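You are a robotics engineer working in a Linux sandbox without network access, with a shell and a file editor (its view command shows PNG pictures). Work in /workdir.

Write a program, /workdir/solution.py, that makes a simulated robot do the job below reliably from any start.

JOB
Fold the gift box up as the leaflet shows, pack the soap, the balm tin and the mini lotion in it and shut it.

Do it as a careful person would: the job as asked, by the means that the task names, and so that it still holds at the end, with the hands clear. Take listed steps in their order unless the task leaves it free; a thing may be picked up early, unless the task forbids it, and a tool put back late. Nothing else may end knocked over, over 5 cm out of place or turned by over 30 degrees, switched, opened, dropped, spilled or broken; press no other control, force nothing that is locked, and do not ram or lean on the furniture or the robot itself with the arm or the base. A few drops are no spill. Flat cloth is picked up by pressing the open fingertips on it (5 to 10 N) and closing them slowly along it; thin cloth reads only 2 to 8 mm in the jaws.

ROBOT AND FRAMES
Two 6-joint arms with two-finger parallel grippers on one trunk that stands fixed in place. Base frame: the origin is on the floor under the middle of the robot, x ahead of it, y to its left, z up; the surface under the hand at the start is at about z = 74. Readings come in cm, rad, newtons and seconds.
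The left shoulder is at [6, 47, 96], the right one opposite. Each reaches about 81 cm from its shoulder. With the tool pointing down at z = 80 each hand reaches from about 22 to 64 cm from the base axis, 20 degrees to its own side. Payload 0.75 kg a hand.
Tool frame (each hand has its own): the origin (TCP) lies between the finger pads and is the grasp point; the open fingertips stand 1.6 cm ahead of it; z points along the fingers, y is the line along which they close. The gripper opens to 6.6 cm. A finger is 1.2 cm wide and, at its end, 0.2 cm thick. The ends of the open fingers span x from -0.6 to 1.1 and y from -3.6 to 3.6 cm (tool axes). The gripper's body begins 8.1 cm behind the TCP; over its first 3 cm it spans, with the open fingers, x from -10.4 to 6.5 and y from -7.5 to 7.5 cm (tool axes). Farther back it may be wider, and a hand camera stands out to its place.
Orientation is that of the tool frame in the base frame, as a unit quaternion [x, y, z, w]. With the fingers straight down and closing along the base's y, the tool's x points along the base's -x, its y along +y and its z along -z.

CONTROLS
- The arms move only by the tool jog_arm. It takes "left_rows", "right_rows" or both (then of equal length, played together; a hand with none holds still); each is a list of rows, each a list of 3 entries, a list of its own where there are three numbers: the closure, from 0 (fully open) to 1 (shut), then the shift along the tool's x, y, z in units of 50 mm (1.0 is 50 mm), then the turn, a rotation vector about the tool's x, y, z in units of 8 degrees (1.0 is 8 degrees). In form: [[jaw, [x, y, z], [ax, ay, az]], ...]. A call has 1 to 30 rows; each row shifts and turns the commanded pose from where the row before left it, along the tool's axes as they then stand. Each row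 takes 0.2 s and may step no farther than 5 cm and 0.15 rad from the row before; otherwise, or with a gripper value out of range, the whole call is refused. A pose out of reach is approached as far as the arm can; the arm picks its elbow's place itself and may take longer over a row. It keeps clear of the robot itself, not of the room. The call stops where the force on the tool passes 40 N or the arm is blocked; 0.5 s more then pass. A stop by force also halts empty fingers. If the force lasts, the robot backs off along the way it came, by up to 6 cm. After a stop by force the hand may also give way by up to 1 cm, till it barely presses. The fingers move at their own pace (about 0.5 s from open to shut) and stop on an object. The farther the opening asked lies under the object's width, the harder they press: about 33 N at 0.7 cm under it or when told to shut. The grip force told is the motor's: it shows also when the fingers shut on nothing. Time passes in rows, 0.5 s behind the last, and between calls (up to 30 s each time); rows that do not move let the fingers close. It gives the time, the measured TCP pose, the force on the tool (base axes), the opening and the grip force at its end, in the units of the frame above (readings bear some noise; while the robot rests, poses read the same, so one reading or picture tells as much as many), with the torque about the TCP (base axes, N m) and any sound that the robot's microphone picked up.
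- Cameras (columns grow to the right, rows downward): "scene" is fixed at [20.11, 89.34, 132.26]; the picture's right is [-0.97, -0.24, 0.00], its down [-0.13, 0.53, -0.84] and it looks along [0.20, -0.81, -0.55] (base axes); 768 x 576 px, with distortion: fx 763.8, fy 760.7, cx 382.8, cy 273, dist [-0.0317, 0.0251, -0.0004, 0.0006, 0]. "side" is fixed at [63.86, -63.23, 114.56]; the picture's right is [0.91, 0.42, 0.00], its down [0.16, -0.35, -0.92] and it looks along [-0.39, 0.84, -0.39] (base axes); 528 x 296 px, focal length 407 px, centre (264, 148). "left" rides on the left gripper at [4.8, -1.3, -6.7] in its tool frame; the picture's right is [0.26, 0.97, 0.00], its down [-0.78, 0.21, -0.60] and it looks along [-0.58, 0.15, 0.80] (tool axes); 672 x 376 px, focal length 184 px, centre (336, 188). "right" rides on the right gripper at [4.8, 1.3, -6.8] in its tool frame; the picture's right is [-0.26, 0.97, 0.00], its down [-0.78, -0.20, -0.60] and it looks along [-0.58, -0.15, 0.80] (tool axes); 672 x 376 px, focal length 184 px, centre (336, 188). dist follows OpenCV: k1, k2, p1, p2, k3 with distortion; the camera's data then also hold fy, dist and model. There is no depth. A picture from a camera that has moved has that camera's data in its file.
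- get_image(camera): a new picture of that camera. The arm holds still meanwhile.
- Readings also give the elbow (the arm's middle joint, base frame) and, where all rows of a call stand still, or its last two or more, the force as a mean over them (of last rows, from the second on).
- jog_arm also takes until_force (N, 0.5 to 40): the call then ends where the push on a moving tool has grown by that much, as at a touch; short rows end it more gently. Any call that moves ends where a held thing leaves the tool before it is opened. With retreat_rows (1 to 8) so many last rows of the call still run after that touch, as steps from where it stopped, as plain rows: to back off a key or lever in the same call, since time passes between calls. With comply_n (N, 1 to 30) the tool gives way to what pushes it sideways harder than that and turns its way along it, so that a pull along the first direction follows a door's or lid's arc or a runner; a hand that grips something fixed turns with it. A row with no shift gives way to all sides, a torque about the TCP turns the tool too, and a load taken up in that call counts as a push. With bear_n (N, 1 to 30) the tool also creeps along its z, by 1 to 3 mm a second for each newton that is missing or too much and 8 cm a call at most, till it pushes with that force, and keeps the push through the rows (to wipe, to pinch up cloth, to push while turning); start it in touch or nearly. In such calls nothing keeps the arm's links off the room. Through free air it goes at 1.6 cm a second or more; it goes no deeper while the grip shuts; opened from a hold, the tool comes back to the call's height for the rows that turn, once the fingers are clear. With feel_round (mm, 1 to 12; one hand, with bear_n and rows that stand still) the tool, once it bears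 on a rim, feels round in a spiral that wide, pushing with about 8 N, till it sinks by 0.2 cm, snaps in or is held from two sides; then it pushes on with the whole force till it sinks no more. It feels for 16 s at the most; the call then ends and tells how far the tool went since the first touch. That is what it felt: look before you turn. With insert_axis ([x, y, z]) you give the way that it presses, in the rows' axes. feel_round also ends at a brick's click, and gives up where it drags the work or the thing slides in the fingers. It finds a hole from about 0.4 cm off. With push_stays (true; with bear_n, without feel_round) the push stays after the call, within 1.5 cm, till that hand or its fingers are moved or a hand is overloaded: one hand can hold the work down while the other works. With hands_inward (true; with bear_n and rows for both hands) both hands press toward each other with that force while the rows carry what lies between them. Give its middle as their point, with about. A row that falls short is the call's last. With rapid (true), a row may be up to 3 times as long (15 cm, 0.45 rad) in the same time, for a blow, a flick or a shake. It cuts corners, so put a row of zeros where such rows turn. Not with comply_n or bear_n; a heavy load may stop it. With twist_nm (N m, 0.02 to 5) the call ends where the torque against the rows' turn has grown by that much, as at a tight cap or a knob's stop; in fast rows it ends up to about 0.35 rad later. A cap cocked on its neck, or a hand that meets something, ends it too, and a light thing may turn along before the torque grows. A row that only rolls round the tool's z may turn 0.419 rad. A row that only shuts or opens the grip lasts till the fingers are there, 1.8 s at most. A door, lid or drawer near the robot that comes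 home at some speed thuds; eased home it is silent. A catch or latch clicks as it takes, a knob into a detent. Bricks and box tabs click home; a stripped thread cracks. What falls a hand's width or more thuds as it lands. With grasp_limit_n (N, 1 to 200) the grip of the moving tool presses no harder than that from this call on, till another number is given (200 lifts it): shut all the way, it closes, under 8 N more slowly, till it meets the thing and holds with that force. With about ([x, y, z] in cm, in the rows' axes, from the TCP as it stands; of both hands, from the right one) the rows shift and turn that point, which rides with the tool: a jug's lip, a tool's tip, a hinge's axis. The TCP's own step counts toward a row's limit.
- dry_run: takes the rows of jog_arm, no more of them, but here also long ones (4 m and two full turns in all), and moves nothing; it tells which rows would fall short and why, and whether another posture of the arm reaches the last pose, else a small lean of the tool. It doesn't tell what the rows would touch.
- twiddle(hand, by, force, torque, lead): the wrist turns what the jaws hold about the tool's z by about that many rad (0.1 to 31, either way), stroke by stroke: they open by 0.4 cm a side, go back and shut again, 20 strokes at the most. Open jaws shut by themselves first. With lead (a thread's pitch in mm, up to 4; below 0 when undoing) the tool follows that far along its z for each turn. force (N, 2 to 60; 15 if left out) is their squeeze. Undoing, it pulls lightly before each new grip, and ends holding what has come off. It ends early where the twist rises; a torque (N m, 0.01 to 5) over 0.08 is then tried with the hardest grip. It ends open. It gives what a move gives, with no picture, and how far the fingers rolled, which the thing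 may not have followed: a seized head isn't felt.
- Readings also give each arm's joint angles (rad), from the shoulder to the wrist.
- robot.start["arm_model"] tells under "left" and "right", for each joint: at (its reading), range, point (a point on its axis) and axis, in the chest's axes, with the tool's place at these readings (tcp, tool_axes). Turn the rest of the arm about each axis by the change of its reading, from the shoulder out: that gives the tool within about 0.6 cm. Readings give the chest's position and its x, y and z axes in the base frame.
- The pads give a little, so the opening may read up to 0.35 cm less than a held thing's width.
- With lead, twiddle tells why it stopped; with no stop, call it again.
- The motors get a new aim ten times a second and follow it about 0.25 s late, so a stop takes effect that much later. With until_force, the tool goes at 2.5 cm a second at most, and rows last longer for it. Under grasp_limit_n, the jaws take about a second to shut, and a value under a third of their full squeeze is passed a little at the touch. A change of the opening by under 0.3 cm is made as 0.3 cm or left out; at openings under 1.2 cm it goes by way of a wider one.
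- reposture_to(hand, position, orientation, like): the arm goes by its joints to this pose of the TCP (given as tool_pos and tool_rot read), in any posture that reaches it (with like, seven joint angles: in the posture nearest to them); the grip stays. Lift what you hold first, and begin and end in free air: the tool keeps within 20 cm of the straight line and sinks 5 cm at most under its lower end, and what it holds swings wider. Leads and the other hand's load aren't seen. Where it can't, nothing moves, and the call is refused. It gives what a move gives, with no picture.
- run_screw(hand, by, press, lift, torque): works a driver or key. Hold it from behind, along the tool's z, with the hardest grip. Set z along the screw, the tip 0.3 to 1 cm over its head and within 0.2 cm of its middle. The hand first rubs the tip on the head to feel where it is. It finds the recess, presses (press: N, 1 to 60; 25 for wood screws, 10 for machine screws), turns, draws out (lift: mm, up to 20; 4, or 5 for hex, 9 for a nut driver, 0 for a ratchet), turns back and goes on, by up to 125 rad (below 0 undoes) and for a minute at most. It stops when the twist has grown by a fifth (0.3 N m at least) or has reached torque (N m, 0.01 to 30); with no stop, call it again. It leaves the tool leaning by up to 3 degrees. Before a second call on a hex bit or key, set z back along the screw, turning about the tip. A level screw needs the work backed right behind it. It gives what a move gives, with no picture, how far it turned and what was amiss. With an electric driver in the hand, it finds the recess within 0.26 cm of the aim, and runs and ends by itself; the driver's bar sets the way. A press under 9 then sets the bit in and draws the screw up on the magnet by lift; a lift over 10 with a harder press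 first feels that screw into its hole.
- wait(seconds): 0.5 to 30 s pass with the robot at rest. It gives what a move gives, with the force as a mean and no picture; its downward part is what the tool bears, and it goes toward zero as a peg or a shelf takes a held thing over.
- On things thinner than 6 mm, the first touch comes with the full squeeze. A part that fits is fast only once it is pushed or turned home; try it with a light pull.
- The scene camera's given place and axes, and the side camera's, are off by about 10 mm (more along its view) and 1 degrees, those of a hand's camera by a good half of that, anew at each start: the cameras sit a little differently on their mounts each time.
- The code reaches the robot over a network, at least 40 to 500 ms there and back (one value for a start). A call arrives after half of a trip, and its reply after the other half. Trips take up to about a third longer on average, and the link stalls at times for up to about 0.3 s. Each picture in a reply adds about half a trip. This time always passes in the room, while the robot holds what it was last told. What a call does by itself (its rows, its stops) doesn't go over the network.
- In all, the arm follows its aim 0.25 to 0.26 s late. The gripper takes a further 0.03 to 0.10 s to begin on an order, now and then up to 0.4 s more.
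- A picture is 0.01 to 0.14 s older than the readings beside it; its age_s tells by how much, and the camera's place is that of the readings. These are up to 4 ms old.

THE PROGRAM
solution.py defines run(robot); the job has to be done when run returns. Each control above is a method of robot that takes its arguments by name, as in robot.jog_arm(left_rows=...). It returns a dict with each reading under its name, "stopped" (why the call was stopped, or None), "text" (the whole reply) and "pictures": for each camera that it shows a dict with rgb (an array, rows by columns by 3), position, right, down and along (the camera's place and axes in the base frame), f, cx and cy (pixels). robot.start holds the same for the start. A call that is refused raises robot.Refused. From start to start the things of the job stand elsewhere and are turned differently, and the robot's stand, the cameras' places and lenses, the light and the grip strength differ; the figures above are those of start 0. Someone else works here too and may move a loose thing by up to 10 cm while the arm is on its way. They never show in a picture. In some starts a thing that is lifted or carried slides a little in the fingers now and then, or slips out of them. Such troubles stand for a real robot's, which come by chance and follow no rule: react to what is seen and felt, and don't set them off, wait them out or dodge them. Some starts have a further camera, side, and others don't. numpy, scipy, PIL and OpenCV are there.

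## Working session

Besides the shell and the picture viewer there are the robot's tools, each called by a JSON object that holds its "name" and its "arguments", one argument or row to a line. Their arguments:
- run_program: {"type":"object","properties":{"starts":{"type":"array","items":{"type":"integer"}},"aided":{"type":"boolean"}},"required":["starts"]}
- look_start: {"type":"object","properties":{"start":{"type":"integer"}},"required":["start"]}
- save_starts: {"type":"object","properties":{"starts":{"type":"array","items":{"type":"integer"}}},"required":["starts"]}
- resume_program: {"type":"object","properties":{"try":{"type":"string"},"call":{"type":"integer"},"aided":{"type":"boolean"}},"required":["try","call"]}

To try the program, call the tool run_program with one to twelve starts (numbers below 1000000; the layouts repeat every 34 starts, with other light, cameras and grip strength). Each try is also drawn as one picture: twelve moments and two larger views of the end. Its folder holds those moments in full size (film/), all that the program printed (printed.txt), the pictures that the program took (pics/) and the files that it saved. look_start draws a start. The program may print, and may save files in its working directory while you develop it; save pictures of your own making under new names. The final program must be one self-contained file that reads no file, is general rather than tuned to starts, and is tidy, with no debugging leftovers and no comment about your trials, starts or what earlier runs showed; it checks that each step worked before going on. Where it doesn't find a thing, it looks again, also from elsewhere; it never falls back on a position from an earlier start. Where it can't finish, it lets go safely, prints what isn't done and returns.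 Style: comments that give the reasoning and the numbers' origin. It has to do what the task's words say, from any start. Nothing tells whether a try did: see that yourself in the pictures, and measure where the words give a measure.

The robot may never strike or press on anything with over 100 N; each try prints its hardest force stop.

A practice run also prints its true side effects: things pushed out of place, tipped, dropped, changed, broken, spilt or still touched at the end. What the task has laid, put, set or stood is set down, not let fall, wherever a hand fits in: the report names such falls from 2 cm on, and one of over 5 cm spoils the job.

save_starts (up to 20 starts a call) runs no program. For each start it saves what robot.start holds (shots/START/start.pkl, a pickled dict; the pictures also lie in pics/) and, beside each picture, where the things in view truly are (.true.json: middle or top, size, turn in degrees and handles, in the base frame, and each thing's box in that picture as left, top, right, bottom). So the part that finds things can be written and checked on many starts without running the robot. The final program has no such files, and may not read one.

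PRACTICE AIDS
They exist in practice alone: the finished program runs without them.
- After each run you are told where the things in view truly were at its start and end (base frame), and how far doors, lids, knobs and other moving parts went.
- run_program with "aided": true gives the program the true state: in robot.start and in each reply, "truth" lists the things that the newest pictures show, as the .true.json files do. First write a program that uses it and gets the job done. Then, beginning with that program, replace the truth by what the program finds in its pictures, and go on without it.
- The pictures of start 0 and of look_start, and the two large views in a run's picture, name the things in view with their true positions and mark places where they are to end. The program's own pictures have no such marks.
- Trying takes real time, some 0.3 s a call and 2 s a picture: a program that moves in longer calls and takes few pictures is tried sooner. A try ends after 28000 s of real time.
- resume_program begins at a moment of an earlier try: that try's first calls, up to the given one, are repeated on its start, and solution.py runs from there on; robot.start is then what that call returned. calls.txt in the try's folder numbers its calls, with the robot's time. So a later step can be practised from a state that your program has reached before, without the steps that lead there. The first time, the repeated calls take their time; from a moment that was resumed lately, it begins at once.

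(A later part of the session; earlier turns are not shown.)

```bash
cd /workdir; cat src/4_folding.py
```

```text
# ------------------------------------------------------------------------------------------------ folding

class Folder(Hands):
    """The leaflet's steps. Places on the table are (x, y, heading) at which both arms reach the step's work."""

    def repeat(self, what, tries, done, act):
        """Act, which ends with a look, until done() holds. After a mishap the hands let go and look anew."""
        for _ in range(tries):
            if done():
                return
            try:
                act()
            except Bumped:
                self.let_go()
                self.overlook()
                self.look(2, 8)
        if not done():
            raise Stuck(what)

    def fold(self, crease, enough, tries, act):
        """Work a crease till it is seen to rest at enough degrees."""
        self.repeat(f'the {crease.replace("_", " ")} does not stay folded', tries,
                    lambda: self.world.angle(crease) >= enough, act)
        self.doubts = {}

    @staticmethod
    def check_pinch(arm):
        if not 0.1 < arm.width < 1.3:       # one layer of card reads 0.2, the doubled front wall 0.85
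            raise Bumped(f'the {arm.hand} hand does not have the card')

    def pinch(self, arm, point, R):
        """Take the box by one of its walls."""
        self.over(arm, point, R, TIP, 3.6)
        self.to(arm, opening=0, n=5)
        self.go()
        self.check_pinch(arm)
        self.pinching = arm

    def slide(self, x, y, yaw, tilt=0):
        """Move the pinched box, its back raised by tilt about the front wall's foot."""
        arm, foot = self.pinching, V(0, -HALF_Y - CARD / 2, 0)
        point, R = self.at(arm), self.attitude(arm)
        self.world.put(V(x, y, TABLE) + rz(yaw) @ (foot - rot(EX, tilt) @ foot), yaw, tilt)
        self.origin, self.B = self.world.box()
        self.to(arm, point, R, step=1.5)
        self.go()

    def bend(self, crease, pose, top, rest, seconds, opening, z):
        """Pinch a small panel with the left hand, turn it about its crease, hold it there and ease it back.

        pose gives the fingertips' place and orientation for an angle of the crease.
        """
        arm, start = self.left, self.world.angle(crease)
        self.doubts = {crease: (-18, 102)}
        point, R = pose(start)
        self.over(arm, point - 4 * R[:, 2], R, TIP, opening, z)
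        self.to(arm, point)
        self.go(settle=True)
        self.to(arm, opening=0, n=4)
        self.go()
        self.check_pinch(arm)
        for angle in np.linspace(start, top, 24):
            self.to(arm, *pose(angle), n=1)
        self.go()
        self.robot.wait(seconds=seconds)
        self.check_pinch(arm)
        self.world.folded(crease, rest, 4)
        self.doubts = {crease: (rest - 28, rest + 12)}
        for angle in np.linspace(top, rest, 10)[1:]:
            self.to(arm, *pose(angle), n=1)
        self.release(arm, 2.3, z)
        self.go()

    # ---- the blank goes to where both hands reach it

    def reaching(self, arm, point):
        """Fingers down, leaning toward the shoulder as far as the distance asks for."""
        way = (SHOULDER[arm.hand] - self.base(point)) * (1, 1, 0)
        angle, way = np.interp(norm(way), (50, 58, 65, 70, 75), (0, 15, 28, 40, 50)), unit(way) @ self.B
        return frame(-EZ * cosd(angle) - way * sind(angle), way)

    def drag(self, x, y, yaw):
        """Two fingers press on the flat card, far apart, and take it along against the table's friction of 0.3."""
        # On the front strip, as near to the right shoulder as keeps the hand off the robot's own platform.
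        along = next((X for X in (-6, -3, 0, 3) if self.base((X, -14.5, 0))[0] > 30), 6)
        spots = {self.left: (V(0, 12, CARD), 13), self.right: (V(along, -14.5, CARD), 9)}
        for arm, (spot, _) in spots.items():
            R = self.reaching(arm, spot)
            self.over(arm, spot + 0.8 * EZ, R, lowest_tip(R), 0)
        for arm, (spot, force) in spots.items():
            self.to(arm, spot, force=-force * EZ)
        self.go()
        start, goal = V(*self.origin[:2], self.world.yaw), V(x, y, yaw)
        for x, y, yaw in np.linspace(start, goal, int(norm((goal - start) * (1, 1, 0.2))) + 3)[1:]:
            self.world.put((x, y, TABLE), yaw)
            self.origin, self.B = self.world.box()
            for arm, (spot, force) in spots.items():
                way = spot - self.at(arm)
                pull = 0.2 * way / max(norm(way), 0.3)
                self.to(arm, spot, self.reaching(arm, spot), force=force * (pull - EZ), n=1)
        self.go()
        for arm in self.arms:
            self.up(arm, 10)
        self.go()
        self.look(2, 8)

    def place(self, goal, cm, degrees):
        self.repeat('the blank does not slide into reach', 6,
                    lambda: norm(self.origin[:2] - goal[:2]) < cm and abs(self.world.yaw - goal[2]) < degrees,
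                    lambda: self.drag(*goal))

    def place_blank(self):
        # Not farther to the right than need be, where the board is.
        self.home = V(41.3, np.clip(self.origin[1] + 0.5, 19.5, 21.5), 2)
        self.place(self.home, 1, 3)

    # ---- the side walls

    # The left hand's lean, and where along the crease it lifts and pushes. The outer finger is the lower one.
    SIDE_WORK = {'far': (lean(12, 25), -2, 1), 'near': (lean(-9, 36), -3, 2)}

    def arc(self, hinge, out, angle, radius, inward=0, onward=0, **how):
        """The left fingertip to a point round a side wall's crease, pushing toward the crease and round it."""
        along, normal = out * cosd(angle) + EZ * sind(angle), EZ * cosd(angle) - out * sind(angle)
        self.to(self.left, hinge + along * radius + EZ * (1 - cosd(angle)) * CARD / 2,
                force=onward * normal - inward * along, **how)

    def butt(self, R, hinge, out):
        """Set the outer finger on the table beside the wall's edge, then close the jaws till it presses on the edge.

        The jaws move it more finely than the arm could, which sticks on the table.
        """
        arm, point = self.left, hinge + out * (SIDE + 0.45)
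        self.over(arm, point + 0.7 * EZ, R, lowest_tip(R, out, OPEN), OPEN, 2.5 if norm(self.at(arm) - point) < 8 else 9)
        self.to(arm, point - 0.15 * EZ, force=-2 * EZ)
        self.go()
        for squeeze in (1.2, 0.8, 0.8):
            now, point = self.at(arm, measured=True), self.at(arm)
            gap = (now - hinge) @ out - SIDE
            if gap < -0.03 and squeeze < 1:
                break
            self.to(arm, (*point[:2], max(point[2], now[2] - 0.05)), force=-5 * out - 3 * EZ,
                    opening=max(1.5, arm.width - 2 * max(gap, 0) - squeeze), n=4)
            self.go()
            arm.tip = lowest_tip(R, out, arm.width)
        arm.meant = arm.q

    def pry(self, end, height):
        """No fingertip gets under flat card, so lift the wall's edge by friction till the crease keeps a gap.

        The pad's friction on card is about 0.35, so the 11 N on the edge carry the 3 N that the crease resists
        with; the holding hand pushes back with half of it. Tells whether the edge stayed on the finger.
        """
        (R, y, _), out, holder = self.SIDE_WORK[end], EX * SIDES[end], self.right
        self.butt(R, out * HALF_X + EY * y, out)
        hinge, weight = self.at(self.left) - out * SIDE, holder.force[2] * EZ
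        self.to(holder, force=weight + 5.5 * out, n=3)
        self.arc(hinge, out, 0, SIDE, 7.7, -3, n=1)
        rise, missing, held = 0, height, True
        for _ in range(3):
            if held and missing > 0.15:
                full = rise + missing
                while rise < full:      # slowly at first, while the joints' friction turns round
                    rise = min(rise + 0.1 + 0.4 * min(rise, 0.8), full)
                    self.arc(hinge, out, math.degrees(rise / SIDE), SIDE, min(11, 7.7 + 3.3 * rise),
                             min(1.2 + 0.4 * rise, 10 * rise - 2), n=1)
                self.go()
                now = self.at(self.left, measured=True)
                held, missing = norm(now - hinge) > SIDE - 0.8, height - now[2]
        rest = max(3, 0.55 * math.degrees(rise / SIDE) - 4)
        self.to(holder, force=weight, n=3)
        self.arc(hinge, out, rest, SIDE, 4.4, n=4)
        self.arc(hinge, out, rest, SIDE + 0.9, tip=lowest_tip(R, out, OPEN), opening=OPEN, n=3)
        self.go()
        return held

    def swing(self, end, *stages):
        """Swing a side wall up on the finger through these (angle, radius), with the force that its crease asks.

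        From the arm's lag, the crease resists with 5 N cm, and 0.16 more for each degree.
        """
        out = EX * SIDES[end]
        for angle, radius in stages:
            self.arc(out * HALF_X + EY * self.SIDE_WORK[end][2], out, angle, radius,
                     3 * (angle < 35), (5 + 0.16 * angle) / np.interp(angle, (68, 92), (4.5, 3.8)))

    def scoop(self, end):
        """Slide the fingertip into the gap and lift the wall."""
        (R, _, y), out = self.SIDE_WORK[end], EX * SIDES[end]
        self.butt(R, out * HALF_X + EY * y, out)
        self.swing(end, (3, 4.1), (10, 4.1), (20, 4), (30, 3.9), (40, 3.7), (55, 3.6), (68, 3.6))
        self.go()

    def overbend(self, end):
        """Press the wall over as far as its ears allow, 142 degrees, and let it come back slowly."""
        out = EX * SIDES[end]
        hinge = out * HALF_X + EY * self.SIDE_WORK[end][2]
        self.swing(end, *((angle, 3.9) for angle in range(80, 141, 12)))
        self.arc(hinge, out, 142, 3.9, 0, 10.5)     # 12 N would bend the ears backward
        self.go()
        self.robot.wait(seconds=25)
        for angle in (135, 122, 110, *range(103, 65, -6)):
            self.arc(hinge, out, angle, 4, 0, max(0, angle - 85) / 10, n=1)
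        self.arc(hinge, out, 62, 6.4)
        self.up(self.left)
        self.go()
        for ear in ('_front_ear', '_back_ear'):
            self.world.folded(end + ear, -4, 5)

    def raise_side(self, end):
        crease, out, (R, _, y) = end + '_side', EX * SIDES[end], self.SIDE_WORK[end]
        height = 1.7        # cm at the edge, or 22 degrees, of which 6 stay

        def act():
            nonlocal height
            self.place(self.home + (-0.3, 0, 2), 1.5, 6)
            self.hold(self.right, -1, -6, lean(-20, -42), 22)
            self.doubts = {crease: (0, 100)}
            angle = min(self.world.angle(crease), 80) - 12
            if angle > 3:
                self.over(self.left, out * (HALF_X + 6.4 * cosd(angle)) + EY * y + EZ * 6.4 * sind(angle),
                          R, lowest_tip(R, out, OPEN), OPEN)
                self.arc(out * HALF_X + EY * y, out, angle, 3.9)
                self.swing(end, *((a, 3.8) for a in np.arange(angle + 12, 75, 12)))
            else:
                held = self.pry(end, height)
                self.look()
                if not held or height < 1.3:        # a slip undoes the set: go up in smaller stages
                    height = height + 0.8 if held else max(1.1, height - 0.35)
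                    return
                self.scoop(end)
                self.look()
                if self.world.angle(crease) < 45:
                    return
            self.overbend(end)
            self.look()

        self.fold(crease, 76, 12, act)

    def raise_sides(self):
        self.raise_side('far')
        self.up(self.left)
        self.left.travel(self.base((-11.5, 9, 9)), self.B @ self.SIDE_WORK['near'][0], TIP, OPEN)
        self.raise_side('near')

    # ---- the ears

    def fold_ear(self, end, which):
        s, e, crease = SIDES[end], 1 if which == 'back' else -1, f'{end}_{which}_ear'
        up, inward = V(s * cosd(86), 0, sind(86)), V(-s * sind(86), 0, cosd(86))    # the side walls rest at about 85

        def pose(angle):
            along = e * EY * cosd(angle) + inward * sind(angle)
            return (V(s * HALF_X, e * EAR_Y, CARD / 2) + 2.7 * up + 4.5 * along,
                    frame(along * sind(11) - up * cosd(11), s * along))

        def act():
            self.place(self.home + (-0.8, 0, 3), 2, 7)
            self.hold(self.right, 0, -15.4, lean(0, -34, EY), 18)
            self.bend(crease, pose, 150, 88, 4, 4, 9)
            self.world.folded(end + '_side', self.world.angle(end + '_side'), 4)
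            self.look()

        self.fold(crease, 75, 4, act)

    def fold_ears(self):
        for end, which in (('far', 'back'), ('near', 'back'), ('near', 'front'), ('far', 'front')):
            self.fold_ear(end, which)

    # ---- the front wall

    def crease_front(self):
        """The right hand holds the front strip flat while the left tips the box over it by the near wall."""
        hinge, point, R = V(0, -HALF_Y, CARD / 2), V(-8.9, 0, 1.9), rot(EY, -4) @ lean(0, 36)

        def swing(start, end, n):
            for angle in np.linspace(start, end, n + 1)[1:]:
                self.to(self.left, hinge + rot(EX, angle) @ (point - hinge), rot(EX, angle) @ R, n=1)
            self.go()

        def act():
            self.over(self.left, point + 7 * EZ, R)
            self.hold(self.right, 5.5, -15.3, lean(-16, -31, EY), 15)
            self.pinch(self.left, point, R)
            self.doubts = {'front_wall': (0, 60)}
            swing(0, 74, 11)
            self.robot.wait(seconds=6)
            swing(74, 36, 6)        # where the crease carries nothing, so that the holder can leave
            self.up(self.right, 3)
            self.to(self.right, (5.5, -18, 11))
            self.go()
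            swing(36, 0, 6)
            self.world.folded('front_wall', 30, 5)
            self.right.travel(V(36, -8, 88), self.B @ self.attitude(self.right))
            self.go()
            self.slide(38.5, 12.5, 13)
            self.release(self.left, 3.3, back=0)
            self.go()
            self.look(1, 3)

        self.fold('front_wall', 22, 3, act)

    @staticmethod
    def roll(wall, strip):
        """The right hand's inner finger on the inner wall: the front wall raised, and the strip turned in, so far.

        The finger stays 3.3 cm out on the inner wall; a shorter lever jams on the ears. Meanwhile the jaws open,
        so that the outer finger comes down outside the front wall.
        """
        def along(angle):
            return rot(EX, -angle) @ -EY

        inward = along(180 + strip)
        point = (FRONT * EZ + TOP * along(90 + np.clip(strip - 10, 0, 90)) + 3.3 * along(90 + strip)
                 - inward * CARD / 2)
        opening = np.interp(strip, (0, 60, 100, 160), (0, point[1] + 1.8, point[1] + 1, point[1] + 0.8))
        angle = min(45, np.interp(strip, (0, 40, 100, 160), (45, 28, 10, -3)) + 90 - wall)
        R = rot(EX, angle) @ rot(EY, -np.interp(angle, (10, 45), (27, 10))) @ DOWN      # clear of the left hand
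        force = 22 / (3.3 + TOP * (strip < 100) + FRONT * (wall < 91))      # these creases resist with 22 N cm
        Q = rot(EX, 90 - wall)
        return dict(point=V(-2.5, -HALF_Y, CARD / 2) + Q @ point, R=R, opening=opening,
                    tip=TIP + EY * np.sign(R[1, 1]) * opening / 2, force=force * Q @ inward)

    def roll_strip(self):
        wall = self.world.angle('front_wall') - 7
        strip = max(0, self.world.angle('wall_top') + self.world.angle('inner_wall'))
        self.expect_front((52, 36, 60), 3)     # where they come to rest if this fails
        self.hold(self.left, -0.5, 4.3, lean(3, 38), 20)
        start = self.roll(wall, strip)
        way_in = V(0, 2.3, -0.3) if strip < 30 else 4 * start['R'][:, 2]
        self.over(self.right, start['point'] - way_in, start['R'], start['tip'], start['opening'], 11)
        for angle in np.linspace(wall, 90, 5):
            self.to(self.right, **self.roll(angle, strip), n=3)
        for angle in np.arange(160, strip + 5, -20)[::-1]:
            self.to(self.right, **self.roll(91, angle), n=3)
        self.go()

    def seat_tabs(self):
        """The right hand pinches the doubled wall, and the left one presses its top till both tabs click.

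        The top slopes up to its inner edge, where alone a push has a lever: the left fingertips lie across it.
        """
        left, right = self.arms
        point, edge = V(-2.5, -6.56, 2.4), V(6.3, -6.15, 5.1)
        # The tabs drag on the floor, so the finger rises as the jaws shut: its friction lifts them.
        self.to(right, point + 0.2 * EZ, tip=TIP, force=2 * EZ, opening=0, n=5)
        self.to(right, point, rot(EY, -36) @ DOWN, n=5)
        self.go()
        self.to(right, n=2)
        self.go(grasp_limit_n=12)       # enough against the crease, and the inner wall can still slide
        self.over(left, edge + EZ, lean(21, 11), TIP, 0)
        for force in (14, 22, 30):
            if self.clicks < 2:
                self.to(left, edge, force=-force * EZ)
                self.go()
        self.up(left, 7)
        self.to(left, (9, 0, 10))
        self.go()
        self.release(right)
        self.go(grasp_limit_n=200)

    def expect_front(self, angles, spread):
        for crease, angle in zip(('front_wall', 'wall_top', 'inner_wall'), angles):
            self.world.folded(crease, angle, spread)

    def roll_front(self):
        def act():
            self.clicks, self.doubts = 0, {'inner_wall': (0, 112), 'front_wall': (30, 96)}
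            if self.world.angle('front_wall') < 85:
                self.roll_strip()
            else:
                self.pinch(self.right, V(-2.5, -6.56, 2.4), rot(EY, -36) @ DOWN)
            self.seat_tabs()
            if self.clicks:
                self.doubts = {'front_wall': (30, 96)}
                self.expect_front((90, 80, 100), 0.1)
                for end in SIDES:       # the wall draws the ears down, and with them the side walls upright
                    self.world.folded(end + '_side', 89, 0.1)
                    self.world.folded(end + '_front_ear', 90, 0.1)
            self.overlook()
            self.look(1, 3)

        self.repeat('the front wall does not lock', 4, lambda: self.clicks and self.world.angle('front_wall') > 84, act)
        self.expect_front((90, 80, 100), 0.1)
        self.doubts = {}

    # ---- the back wall, the wings and the flap

    def present(self, x, y, yaw, tilt=0):
        """The right hand takes the front wall, leaning away from the lid's work, and sets the box ready."""
        if self.pinching is not self.right:
            self.pinch(self.right, V(-4, -6.56, 2.7), rot(EY, -36) @ DOWN)
        elif norm(self.origin[:2] - (x, y)) < 1 and abs(self.B[2, 1] - sind(tilt)) < 0.06:
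            return
        self.slide(x, y, yaw, tilt)
        self.look_at_lid()

    def look_at_lid(self):
        self.overlook()
        for crease, spread in (('back_wall', 6), ('lid', 4), ('flap', 8)):
            self.world.folded(crease, self.world.angle(crease), spread)
        self.look(1, 3)

    def raise_back(self):
        """The box is tipped so that the left finger gets under the flap, and that pushes lid and back wall up."""
        left, right = self.arms
        foot, hinge = V(0, -HALF_Y - CARD / 2, 0), V(0, HALF_Y, CARD / 2)

        def act():
            self.present(42, 13, 5)
            self.doubts = {'back_wall': (0, 72)}
            point, R = self.at(right), self.attitude(right)

            def move(tilt, angle, n, push=0):
                Q = rot(EX, tilt)
                self.to(right, foot + Q @ (point - foot), Q @ R, n=n)
                self.to(left, foot + Q @ (hinge + rot(EX, angle) @ V(0, 19, -CARD / 2) - foot),
                        force=rot(EX, tilt + angle) @ EZ * push, n=n)

            left.travel(self.base((0, 31, 22)), self.B @ lean(0, 45, EY), TIP, 0)
            self.to(left, (0, 31, 14))
            self.go(settle=True)
            self.to(left, (0, 32, 8))
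            self.to(right, foot + rot(EX, 20) @ (point - foot), rot(EX, 20) @ R)
            self.go()
            self.to(left, (0, 25, 8))
            self.go()
            for tilt, angle in ((20, 5), (20, 15), (20, 25), (15, 40), (8, 57), (0, 75), (0, 87), (0, 99)):
                move(tilt, angle, 3, 1)
            self.go()
            self.robot.wait(seconds=8)
            for angle in range(90, 39, -10):
                move(0, angle, 2)
            self.to(left, (0, 26, 16))
            self.look_at_lid()

        self.fold('back_wall', 28, 3, act)

    def lid(self, more=0):
        """The middle of the lid's crease, the way to its free edge, and its normal, if the back wall gives by more."""
        back = self.world.angle('back_wall') + more
        Q = rot(EX, back + self.world.angle('lid'))
        return V(0, HALF_Y, CARD / 2) + rot(EX, back) @ EY * BACK, Q @ EY, Q @ EZ

    def fold_wing(self, end):
        s, crease = SIDES[end], end + '_wing'

        def pose(angle):
            hinge, along, normal = self.lid()
            out = s * EX * cosd(angle) + normal * sind(angle)
            return hinge + 9.2 * along + s * EX * WING_X + 2.6 * out, frame(-along * cosd(33) - out * sind(33), -out)

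        def act():
            self.present(43, 13, 14, 16)    # tipped, since the hand has to come along the lid from above
            self.bend(crease, pose, 150, 88, 20, 5.3, 21)
            self.look_at_lid()

        self.fold(crease, 82, 4, act)

    def fold_flap(self):
        def pose(angle):        # near the end the lid is pulled back, so that the hand doesn't come out level
            back = min(0, 38 - self.world.angle('back_wall'))
            hinge, along, normal = self.lid(np.interp(angle, (60, 110), (0, back)))
            out = along * cosd(angle) + normal * sind(angle)
            return hinge + LID * along + 2 * EX + 1.6 * out, frame(EX * sind(5) - out * cosd(5), -EX)

        def act():
            self.present(41, 14, 5)
            self.bend('flap', pose, 110, 66, 2, 5.3, 21)
            self.look_at_lid()

        self.fold('flap', 45, 4, act)

    def fold_lid_tabs(self):
        self.fold_wing('far')
        self.fold_wing('near')
        self.fold_flap()
```

```bash
cd /workdir; ls dev; cat dev/mock2.py; cat dev/mall; cat dev/x_lotion.py; cat dev/debug.py
```

```text
run32: rest 85 seen after 143 max; run33: dwell does NOT raise set (checking why)
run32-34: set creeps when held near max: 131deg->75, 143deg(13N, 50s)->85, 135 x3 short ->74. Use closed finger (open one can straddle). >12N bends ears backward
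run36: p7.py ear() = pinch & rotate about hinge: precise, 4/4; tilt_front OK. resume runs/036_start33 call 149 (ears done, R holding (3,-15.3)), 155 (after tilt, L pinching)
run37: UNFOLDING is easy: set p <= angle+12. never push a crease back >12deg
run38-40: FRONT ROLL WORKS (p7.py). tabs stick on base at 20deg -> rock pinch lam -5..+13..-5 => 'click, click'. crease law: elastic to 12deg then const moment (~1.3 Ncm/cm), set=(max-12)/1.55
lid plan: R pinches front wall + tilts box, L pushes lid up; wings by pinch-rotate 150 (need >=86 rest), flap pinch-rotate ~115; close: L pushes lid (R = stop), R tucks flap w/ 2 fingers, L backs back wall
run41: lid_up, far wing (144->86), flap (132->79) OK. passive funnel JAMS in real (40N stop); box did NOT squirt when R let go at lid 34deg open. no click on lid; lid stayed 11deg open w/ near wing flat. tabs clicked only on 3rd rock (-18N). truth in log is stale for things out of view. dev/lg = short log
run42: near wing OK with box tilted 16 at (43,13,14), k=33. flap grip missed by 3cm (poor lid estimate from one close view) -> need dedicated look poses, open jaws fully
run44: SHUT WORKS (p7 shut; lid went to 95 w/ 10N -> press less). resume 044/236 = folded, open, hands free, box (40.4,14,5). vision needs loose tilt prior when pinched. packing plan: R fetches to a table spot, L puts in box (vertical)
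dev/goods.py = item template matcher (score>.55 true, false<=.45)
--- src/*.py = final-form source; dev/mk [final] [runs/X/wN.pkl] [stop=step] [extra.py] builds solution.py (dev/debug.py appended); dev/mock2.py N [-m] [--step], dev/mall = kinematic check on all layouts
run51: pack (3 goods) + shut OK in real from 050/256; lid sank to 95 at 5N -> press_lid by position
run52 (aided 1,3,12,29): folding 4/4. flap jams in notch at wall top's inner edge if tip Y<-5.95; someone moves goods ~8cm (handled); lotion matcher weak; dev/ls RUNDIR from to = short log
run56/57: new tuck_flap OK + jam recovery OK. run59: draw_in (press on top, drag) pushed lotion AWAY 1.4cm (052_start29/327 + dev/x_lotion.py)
L
a4.py
a5.py
a6.py
a7.py
a8.py
cal1.py
cal2.py
camfit.py
debug.py
e1.py
e10.py
e11.py
e12.py
e13.py
e14.py
e15.py
e16.py
e17.py
e18.py
e19.py
e2.py
e20.py
e21.py
e22.py
e23.py
e24.py
e25.py
e26.py
e27.py
e28.py
e3.py
e4.py
e5.py
e6.py
e7.py
e8.py
e9.py
geom.py
geom2.py
goods.py
grid.py
gtest.py
kin.py
leaf.py
leaflets.json
lg
lib0.py
lib1.py
lib2.py
lib3.py
ls
mall
maps.py
mini.py
mk
mk.sh
mk2.sh
mock.py
mock2.py
msum.py
opt.py
p2.py
p3.py
p4.py
p5.py
p6.py
p7.py
prim.py
relook.py
sim.py
t
vis.py
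x_draw.py
x_lotion.py
"""offline kinematic check of src/*: python3 dev/mock2.py start [start..] [-v]; prints margins that are small"""
import sys,os,pickle,math,glob,numpy as np; sys.path.insert(0,'/workdir/dev')
os.chdir('/workdir')
from geom import truth
from scipy.spatial import cKDTree
def boxpts(x0,x1,y0,y1,h0,h1,d=1.2):
    g=[np.linspace(a,b,max(2,int(abs(b-a)/d)+2)) for a,b in((x0,x1),(y0,y1),(h0,h1))]
    P=np.stack(np.meshgrid(*g),-1).reshape(-1,3); m=np.zeros(len(P),bool)
    for i in range(3): m|=(P[:,i]==g[i][0])|(P[:,i]==g[i][-1])
    P=P[m]; P[:,2]=1.6-P[:,2]; return P
BODY=np.vstack([boxpts(-3,3.5,-7.6,7.6,9.7,13),boxpts(4.8,6.5,-2.2,2.2,8.2,10.5),boxpts(-11,-6,-2.2,2.2,11.2,16),boxpts(-3.5,3.5,-3.5,3.5,13,24)])
import functools
@functools.lru_cache(None)
def cloud(w):
    F=[(.25+sx*(.6+.315*min(h,7.3)),sy*(w/2+(.105*h if k==0 else .2+.424*h)),1.6-h) for h in np.arange(0,9.7,.8) for sx in(-1,0,1) for sy in(-1,1) for k in(0,1)]
    return np.vstack([BODY,np.clip(F,[-9,-7.6,-20],[9,7.6,9])])
src=''.join(open(f).read() for f in sorted(glob.glob('src/*.py')))
lim=4 if '-v' in sys.argv else 2 if '-m' in sys.argv else 1.2
only=[a[2:] for a in sys.argv if a.startswith('--')]
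NAMES={'soap':'soap','tin':'balm tin','lotion':'mini lotion'}
for st in [a for a in sys.argv[1:] if a[0]!='-']:
    M={}; exec(compile(src,'src','exec'),M); T=truth(int(st)); start=pickle.load(open(f'shots/{st}/start.pkl','rb')); trace={'left':[],'right':[]}; top={}; V=M['V']; rz=M['rz']; cur={'step':'','held':None}; worst={}
    T.setdefault('leaflet',__import__('json').load(open('dev/leaflets.json'))[st if st!='6' else '17']); d_=V(*T['soap']['centre'])-T['mini lotion']['centre']
    T.setdefault('parts board',dict(centre=[*(V(*T['soap']['centre'])-d_/2)[:2],74.4],size=[14,25.6,.8],yaw=math.degrees(math.atan2(d_[1],d_[0]))+90))
    oa=M['Arm'].aim; og=M['Hands'].go
    def aim(s,q):
        n=len(s.rows); oa(s,q); trace[s.hand]+=[(q,s.opening)]*(len(s.rows)-n); top[s.hand]=max(top.get(s.hand,0),s.command[1])
    def boxdist(c,it): e=np.abs((c-it['centre'])@rz(it['yaw']))-np.array(it['size'])/2; return np.linalg.norm(np.maximum(e,0),axis=1).min()
    def go(s,settle=False,**kw):
        n=max(map(len,trace.values())); m={}; idx={}; f=sys._getframe(1); who=[]
        while len(who)<2 and f:
            if f.f_code.co_name not in('<lambda>','repeat','fold'): who.append(f'{f.f_code.co_name}:{f.f_lineno}')
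            f=f.f_back
        def mn(k,v):
            if v<m.get(k,99): m[k]=v; idx[k]=f'{i}/{n}'
        for i in range(n if not only or cur['step'] in only else 0):
            C={}
            for A in s.arms:
                t=trace[A.hand]; q,w=t[min(i,len(t)-1)] if t else (A.meant,A.opening); p,R=A.pose(q); c=C[A.hand]=p+cloud(round(w,1))@R.T; h=A.hand[0]
                if not t: continue
                mn(h+'ext',60.6-np.linalg.norm(p-19.98*R[:,2]-M['SHOULDER'][A.hand])+.5); mn(h+'q4',math.degrees(min(q[4],2.2-q[4]))/10); mn(h+'q35',(175-math.degrees(np.abs(q[[3,5]]).max()))/5)
                mn(h+'plat',np.maximum(c[:,0]-17,c[:,2]-83.3).min()-.6); mn(h+'tab',c[:len(BODY),2].min()-74)
                for n_ in('soap','balm tin','mini lotion','parts board'):
                    if n_ in T and (cur['step'] not in('pack','shut')): mn(h+n_[:4],boxdist(c,T[n_])+.5)
                    elif n_ in T: mn(h+n_[:4],boxdist(c[:len(BODY)],T[n_])+.5)
                L=T['leaflet']; l=(c-L['centre'])@rz(L['yaw']+90)
                mn(h+'leaf',np.linalg.norm(np.maximum(np.c_[((c[:,2]-74)*.7-9.65-l[:,0])*.82,np.abs(l[:,1])-21,c[:,2]-100.5],0),axis=1).min()-1)
            dd=cKDTree(C['left']).query(C['right'])[0]; 
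            if dd.min()<m.get('gg',99): where=f'{i}/{n}',((C['right'][dd.argmin()]-s.origin)@s.B).round()
            mn('gg',dd.min())
        for t in trace.values(): t.clear()
        for h in top: m[h[0]+'q1']=70-math.degrees(top[h])+.7
        top.clear()
        if cur['step'] not in('survey',) and 'parts board' in T:
            card=np.vstack([M['RIM'][M['OWNER']==k]@R.T+t for k,(R,t) in enumerate(s.world.poses(s.world.x).values())]); m['card']=boxdist(card,T['parts board'])+1.1
        bad={k:round(float(v),1) for k,v in m.items() if v<lim}
        if bad and (not only or cur['step'] in only): print(st,cur['step'],*who,bad,*[idx.get(k,'') for k in bad],*(where[1:] if 'gg' in bad else ()))
        s.clicks+=2*int(cur['step']=='roll_front' and s.left.force[2]<-21); return og(s,settle)
    REST=dict(side=85,ear=88,wing=87,flap=60,front_wall=34,back_wall=42,lid=90)
    def look(s,cm=0,deg=0,**d):
        who=sys._getframe(1); A=s.left; tipz=s.at(A)[2]
        for k,(lo,hi) in s.doubts.items():
            if k==cur.get('idle') or 'drag' in who.f_code.co_name or 'present' in who.f_back.f_code.co_name: continue
            r=[v for n,v in REST.items() if k.endswith(n)][0]
            s.world.folded(k,90 if k=='front_wall' and lo>20 or cur['step']=='shut' else 6 if k.endswith('side') and tipz<2 else 65 if k.endswith('side') and tipz<5 else r,1)
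        s.origin,s.B=s.world.box()
    def find(w,cam,*a):
        b=T['gift box']; w.put((*b['centre'][:2],74),b['yaw']); return True
    def find_good(cam,name,around,span,*a):
        t=T[NAMES[name]]; return (V(*t['centre'][:2],t['centre'][2]-1.1),t['yaw']+(0 if t['size'][0]>t['size'][1] else 90)) if span!=3 else None
    M['find_lying']=find_good; M['World'].explain=lambda *a:True
    oc=M['Job'].carry
    od=M['Job'].draw_in
    def draw_in(s,name,under):
        print(st,'DRAW',name,under.round(1)); od(s,name,under); t=T[NAMES[name]]; t['centre']=V(*t['centre'])+4*M['unit']((M['SHOULDER']['right']-under)*(1,1,0))
    M['Job'].draw_in=draw_in
    def carry(s,arm,name,top_,goal,*pl):
        if '-p' in sys.argv: print(st,'carry',arm.hand,name,top_.round(1),'->',goal.round(1),None if pl is None else (round(math.degrees(math.asin(pl[0][2,0]))),round(math.degrees(math.asin(pl[0][2,1])))))
        cur['held']=(arm,M['GOODS'][name][0][1]); t=T[NAMES[name]]; oc(s,arm,name,top_,goal,*pl); cur['held']=None
        d=pl[1]@pl[0].T; t['centre']=[*goal[:2],goal[2]+1.1]; t['yaw']+=math.degrees(math.atan2(d[1,0],d[0,0]))
    def top_view(cam,image,centre,span,step):
        _,cells=otv(dict(p=V(0,0,200),R=np.diag([1.,-1,-1]),cx=0,cy=0,f=1),np.zeros((4,4),np.float32),centre,span,step); P=cells.reshape(-1,3); j=jobs[0]
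        def on(it): return (np.abs((P-it['centre'])@rz(it['yaw']))[:,:2]<np.array(it['size'][:2])/2).all(1)
        b=(P-j.origin)@j.B; red=(np.abs(b[:,0])<9)&(b[:,1]>-7.4)&(b[:,1]<22); tone=np.tile(V(0,-.1,100),(len(P),1)); tone[on(T['parts board'])|(P[:,0]<31)]=0,.05,100; tone[red]=0,.4,50
        return tone.reshape(cells.shape).astype(np.float32),cells
    otv=M['top_view']; M['top_view']=top_view
    M['Hands'].look=look; M['World'].find_box=find; M['World'].fit=lambda *a:True; M['Arm'].aim=aim; M['Hands'].go=go; M['Hands'].picture=lambda s,n:{'tone':0}; M['find_good']=find_good; M['Job'].carry=carry
    class Robot:
        Refused=KeyError
        def jog_arm(r,**k):
            d=dict(start,stopped=None,text='')
            for A in jobs[0].arms:
                q=A.meant*M['JOINT_SIGNS'][A.hand]; d[A.hand+'_joint angles']=[q[0],q[1],0,*q[2:]]
                d[A.hand+'_gripper_width']=max(A.opening,cur['held'][1] if cur['held'] and cur['held'][0] is A else 0)
            return d
        def wait(r,**k): return r.jog_arm()
    r=Robot(); r.start=start; jobs=[M['Job'](r)]
    def let_go(s): raise
    M['Hands'].let_go=let_go; M['Folder'].check_pinch=lambda *a:0
    try:
        for cur['step'] in jobs[0].STEPS: getattr(jobs[0],cur['step'])()
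    except Exception as e:
        import traceback; print(st,'EXC',repr(e),[f.name+':'+str(f.lineno) for f in traceback.extract_tb(e.__traceback__)][1:])
#!/bin/bash
cd /workdir; (python3 dev/mock2.py $(seq 0 16) -p "$@" > /tmp/m1.txt &  python3 dev/mock2.py $(seq 17 33) -p "$@" > /tmp/m2.txt; wait); cat /tmp/m1.txt /tmp/m2.txt > /tmp/m.txt; python3 dev/msum.py
D['skip']='lotion'
_l=pickle.loads
def _ld(b):
    S=_l(b); S['D']['skip']='lotion'; return S
pickle.loads=_ld


# ================================================================ development only
import sys, pickle, base64
np.set_printoptions(precision=2, suppress=True, linewidth=200)
_log = open('log.txt', 'w')
def log(*a): print(*a, file=_log, flush=True)
RESUME = None
D = dict(calls=0, T={}, t0=None, step=0, text='', t=0)
def _short(n): return 'gw' if n == 'far_wing' else ''.join(w[0] for w in n.split('_'))
_f = lambda v, d=1: ','.join(f'{x:.{d}f}' for x in v)
class Spy:
    def __init__(s, r): s.r, s.start, s.Refused = r, r.start, r.Refused; s.note(r.start)
    def note(s, r):
        D['t'] = r.get('t', D['t'])
        for t in D['T'].values(): t['old'] = 1
        for t in r.get('truth') or []:
            D['T'][t['name'].replace('gift box ', '').replace('right', 'far').replace('left', 'near').replace('lid wing', 'wing').replace('tuck ', '').replace('lid flap', 'flap').replace('balm ', '').replace('mini ', '').replace(' ', '_')] = dict(t)
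    def __getattr__(s, n):
        def call(**k):
            r = getattr(s.r, n)(**k); D['calls'] += 1; s.note(r); D['last'] = r if n != 'get_image' else D.get('last')
            D['text'] += ' '.join(l for l in r['text'].split('\n') if l and not l.startswith(('t:', 't ', 'left_', 'right_', 'chest', 'left joints', 'right joints', 'stops so'))) if n != 'get_image' else ''
            return r
        return call
def _truth(j):
    T = D['T']
    if 'gift_box' not in T: return ''
    b = T['gift_box']; e = V(*b['centre'][:2], b['yaw']) - V(*j.origin[:2], j.world.yaw)
    if D['t0'] is not None: e -= D['t0']
    return _f(e) + (f" T{b['tilt']}" if b['tilt'] else '') + ' ' + ' '.join(f"{_short(n)}={t['now']:.0f}" + '?' * t.get('old', 0) for n, t in sorted(T.items()) if 'now' in t and abs(t['now']) > 2.5)
def _who():
    f = sys._getframe(2); names = []
    while f and len(names) < 2:
        if f.f_code.co_name not in ('act', '<lambda>', '_go', '_look', '_repeat', 'repeat', 'fold'): names.append(f.f_code.co_name)
        f = f.f_back
    return '<'.join(names)
_go0, _look0, _repeat0, _fit0, _find0, _pg0 = Hands.go, Hands.look, Folder.repeat, World.fit, find_good, Job.pack_good
def _go(s, settle=False, **k):
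    arms = [a for a in s.arms if a.rows]; who = _who(); goal = {a: a.meant for a in arms}; err = ''
    try: return _go0(s, settle, **k)
    except Bumped as e: err = f' BUMPED {e}'; raise
    finally:
        if arms and (err or D['text'] or settle and max(norm(a.pose(a.q)[0] - a.pose(goal[a])[0]) for a in arms) > 1.3 or not who.startswith(('over<', 'park', 'overlook', 'calibrate'))):
            out = f"#{D['calls']} {who}"
            for a in arms:
                now = s.at(a, measured=True); p, R = a.pose(goal[a])
                out += f" {a.hand[0]} {_f(now)} e {_f(now - (p + R @ a.tip - s.origin) @ s.B)} F {_f(V(*D['last'][a.hand + '_contact_force']) @ s.B, 0)}" + (f" w{a.width:.2f}" if a.width < 6.4 else '')
            log(out, '|', _truth(s), D['text'][:300], err)
        D['text'] = ''
def _fit(w, cam, *a):
    ok = _fit0(w, cam, *a); D['fits'] = D.get('fits', '') + (cam['name'][0].upper() if ok else cam['name'][0] + '!'); return ok
_ex0 = World.explain
def _explain(w, cams, doubts, wide):
    pickle.dump(dict(x=w.x, P=w.P, mount=w.mount, doubts=doubts, wide=wide, T=D['T'], t0=D['t0'], cams=[{k: v for k, v in c.items() if k != 'tone'} for c in cams]), open(f"ex{D['calls']}.pkl", 'wb'))
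    return _ex0(w, cams, doubts, wide)
World.explain = _explain
def _look(s, *a, **k):
    D['fits'] = ''
    try: _look0(s, *a, **k)
    finally:
        W = s.world; T = D['T']; bad = [f"{_short(n)}{W.angle(n) - T[n]['now']:+.0f}" for n in CREASES if n in T and not T[n].get('old') and abs(W.angle(n) - T[n]['now']) > 4]
        log(f"#{D['calls']} LOOK {D['fits']} at {_f((*s.origin[:2], W.yaw))}", ' '.join(f'{_short(n)}={W.angle(n):.0f}' for n in (s.doubts or CREASES) if s.doubts or abs(W.angle(n)) > 2.5), 'OFF ' + ' '.join(bad) if bad else '', '|', _truth(s))
def _findgood(cam, name, around, span, *a):
    r = _find0(cam, name, around, span, *a); t = D['T'].get(name)
    if span != 2 or r is None: log(f"#{D['calls']} FIND {name} {cam['name']} span {span} z {around[2]:.1f}", 'none' if r is None else f'{_f(r[0])} yaw {r[1]:.0f}', f"| {_f(V(*t['centre']) - V(*(D['t0'][:2] if D['t0'] is not None else (0, 0)), 0))} yaw {t['yaw']} T{t.get('tilt')}{'?' * t.get('old', 0)}" if t else '')
    return r
def _save(j, tag, more=None):
    W = j.world
    pickle.dump(dict(x=W.x, P=W.P, mount=W.mount, cal=W.calibrating, arms=[{k: v for k, v in a.__dict__.items() if k != 'world'} for a in j.arms], origin=j.origin, B=j.B,
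                     pinch=j.pinching and j.pinching.hand, attrs={k: v for k, v in j.__dict__.items() if k not in ('robot', 'world', 'left', 'right', 'arms', 'pinching')}, D={k: v for k, v in D.items() if k != 'last'}, more=more), open(f"{tag}{D['calls']}.pkl", 'wb'))
def _repeat(s, what, tries, done, act):
    def act2(): _save(s, 'w'); log(f"-- #{D['calls']} t={D['t']:.0f} try: {what}"); return act()
    return _repeat0(s, what, tries, done, act2)
def _pg(s, name):
    if D.get('skip') and name != D['skip']: return
    D['skip'] = name; _save(s, 'w'); D['skip'] = None; log(f"-- #{D['calls']} t={D['t']:.0f} pack {name}"); return _pg0(s, name)
_pic0 = Hands.picture
def _pic(s, name):
    cam = _pic0(s, name)
    if s.STEPS[D['step']] == 'pack': pickle.dump(dict(cam={k: v for k, v in cam.items() if k != 'tone'}, T={n: D['T'].get(n) for n in GOODS}, t0=D['t0']), open(f"g{D['calls']}.pkl", 'wb'))
    return cam
Hands.picture = _pic
Hands.go, Hands.look, Folder.repeat, World.fit, find_good, Job.pack_good = _go, _look, _repeat, _fit, _findgood, _pg
STOP = None
def run(robot):
    import traceback
    if RESUME:
        S = pickle.loads(base64.b64decode(RESUME)); D.update(S['D']); robot = Spy(robot)
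        job = Job.__new__(Job); W = job.world = World.__new__(World); W.x, W.P, W.mount, W.calibrating = S['x'], S['P'], S['mount'], S['cal']
        job.robot, job.origin, job.B = robot, S['origin'], S['B']; job.left, job.right = job.arms = [Arm.__new__(Arm), Arm.__new__(Arm)]
        for a, d in zip(job.arms, S['arms']): a.__dict__.update(d, world=W)
        job.clicks = 0; job.__dict__.update(S['attrs']); job.pinching = S['pinch'] and getattr(job, S['pinch'])
    else:
        robot = Spy(robot); job = Job(robot)
    for k, step in list(enumerate(job.STEPS))[D['step']:]:
        if step == STOP: break
        D['step'] = k; _save(job, 'w'); log(f"== #{D['calls']} t={D['t']:.0f} {step}")
        try:
            getattr(job, step)()
            if step == 'survey':
                x = job.world.x
                if 'gift_box' in D['T']: D['t0'] = V(*D['T']['gift_box']['centre'][:2], 0) - V(*job.origin[:2], 0)
                log('cal', D['fits'], np.degrees(x[:6]).round(1), np.degrees(x[15:21]).round(1), D['t0'], _f((*job.origin[:2], job.world.yaw)))
        except (Stuck, Bumped, robot.Refused) as trouble:
            log('STOPPED', step, repr(trouble), [f'{f.name}:{f.lineno}' for f in traceback.extract_tb(trouble.__traceback__)][-4:]); job.let_go(); print('stopped at', step, trouble); return
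    log('FINISHED', f"t={D['t']:.0f}", _truth(job)); print('finished')
```

```bash
cd /workdir; ls shots | head -50; ls shots/29 shots/29/pics; cat shots/29/pics/*scene.true.json | head -80
```

```text
0
1
10
11
12
13
14
15
16
17
18
19
2
20
21
22
23
24
25
26
27
28
29
3
30
31
32
33
4
5
6
7
8
9
shots/29:
pics
start.pkl

shots/29/pics:
000_left.json
000_left.png
000_left.true.json
000_right.json
000_right.png
000_right.true.json
000_scene.json
000_scene.png
000_scene.true.json
000_side.json
000_side.png
000_side.true.json
{"time_s": 0.0, "things": [{"name": "gift box", "centre": [42.0, 16.3, 74.1], "size": [17.3, 13.8, 0.3], "yaw": -28.0, "tilt": 0, "foot_top_z": [74.0, 74.3], "box": [326, 283, 444, 347]}, {"name": "soap", "centre": [45.0, -11.5, 75.9], "size": [7.5, 4.8, 2.2], "yaw": 117.0, "tilt": 0, "foot_top_z": [74.8, 77.0]}, {"name": "gift box inside", "top": [42.1, 16.4, 74.3], "size": [14.6, 10.1], "yaw": -28.0}, {"name": "balm tin", "centre": [52.8, -7.4, 75.8], "size": [4.9, 4.9, 2.0], "yaw": 101.0, "tilt": 0, "foot_top_z": [74.8, 76.8], "box": [467, 373, 500, 403]}, {"name": "mini lotion", "centre": [61.4, -5.3, 75.9], "size": [3.8, 10.1, 2.2], "yaw": -164.0, "tilt": 0, "foot_top_z": [74.7, 77.0], "box": [505, 346, 560, 397]}, {"name": "gift box left side", "centre": [32.3, 21.5, 74.1], "moves": "turns", "axis": [0.47, 0.88, 0.0], "pivot": [34.4, 20.3, 74.1], "now": 0.0, "shut_open": [90.0, 0.0], "box": [301, 280, 353, 326]}, {"name": "gift box left back ear", "centre": [36.7, 29.6, 74.1], "handles": [[38.5, 31.0, 74.1]], "moves": "turns", "axis": [0.88, -0.47, 0.0], "pivot": [35.3, 27.3, 74.1], "now": 0.0, "shut_open": [90.0, 0.0], "box": [330, 265, 361, 284]}, {"name": "gift box left front ear", "centre": [27.8, 13.1, 74.1], "handles": [[27.6, 10.7, 74.1]], "moves":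 "turns", "axis": [-0.88, 0.47, 0.0], "pivot": [29.1, 15.7, 74.1], "now": -0.0, "shut_open": [90.0, 0.0], "box": [294, 321, 325, 347]}, {"name": "gift box back wall", "centre": [46.4, 24.5, 74.1], "moves": "turns", "axis": [0.88, -0.47, 0.0], "pivot": [45.3, 22.3, 74.1], "now": -0.0, "shut_open": [90.0, 0.0], "box": [354, 270, 450, 300]}, {"name": "gift box front wall", "centre": [37.6, 8.0, 74.1], "moves": "turns", "axis": [-0.88, 0.47, 0.0], "pivot": [38.7, 10.2, 74.1], "now": -0.0, "shut_open": [90.0, 0.0], "box": [315, 327, 422, 364]}, {"name": "gift box wall top", "centre": [36.3, 5.6, 74.1], "moves": "turns", "axis": [-0.88, 0.47, 0.0], "pivot": [36.5, 5.9, 74.1], "now": -0.0, "shut_open": [90.0, 0.0], "box": [316, 344, 413, 365]}, {"name": "gift box inner wall", "centre": [35.0, 3.3, 74.1], "handles": [[34.3, 1.9, 74.1]], "moves": "turns", "axis": [-0.88, 0.47, 0.0], "pivot": [36.1, 5.3, 74.1], "now": 0.0, "shut_open": [90.0, 0.0], "box": [306, 346, 412, 384]}, {"name": "gift box right side", "centre": [51.8, 11.0, 74.1], "moves": "turns", "axis": [-0.47, -0.88, 0.0], "pivot": [49.6, 12.2, 74.1], "now": 0.0, "shut_open": [90.0, 0.0], "box": [423, 300, 469, 351]}, {"name": "gift box left lid wing", "centre": [41.9, 37.2, 74.1], "handles": [[41.2, 38.9, 74.1]], "moves": "turns", "axis": [0.47, 0.88, 0.0], "pivot": [43.4, 36.1, 74.1], "now": 0.0, "shut_open": [90.0, 0.0], "box": [354, 239, 384, 269]}, {"name": "gift box lid", "centre": [50.6, 32.2, 74.1], "moves": "turns", "axis": [0.88, -0.47, 0.0], "pivot": [47.5, 26.6, 74.1], "now": -0.0, "shut_open": [90.0, 0.0], "box": [365, 237, 464, 284]}, {"name": "gift box right back ear", "centre": [56.1, 19.2, 74.1], "handles": [[56.7, 21.2, 74.1]], "moves": "turns", "axis": [0.88, -0.47, 0.0], "pivot": [54.9, 16.8, 74.1],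 "now": 0.0, "shut_open": [90.0, 0.0], "box": [445, 284, 472, 305]}]}
```

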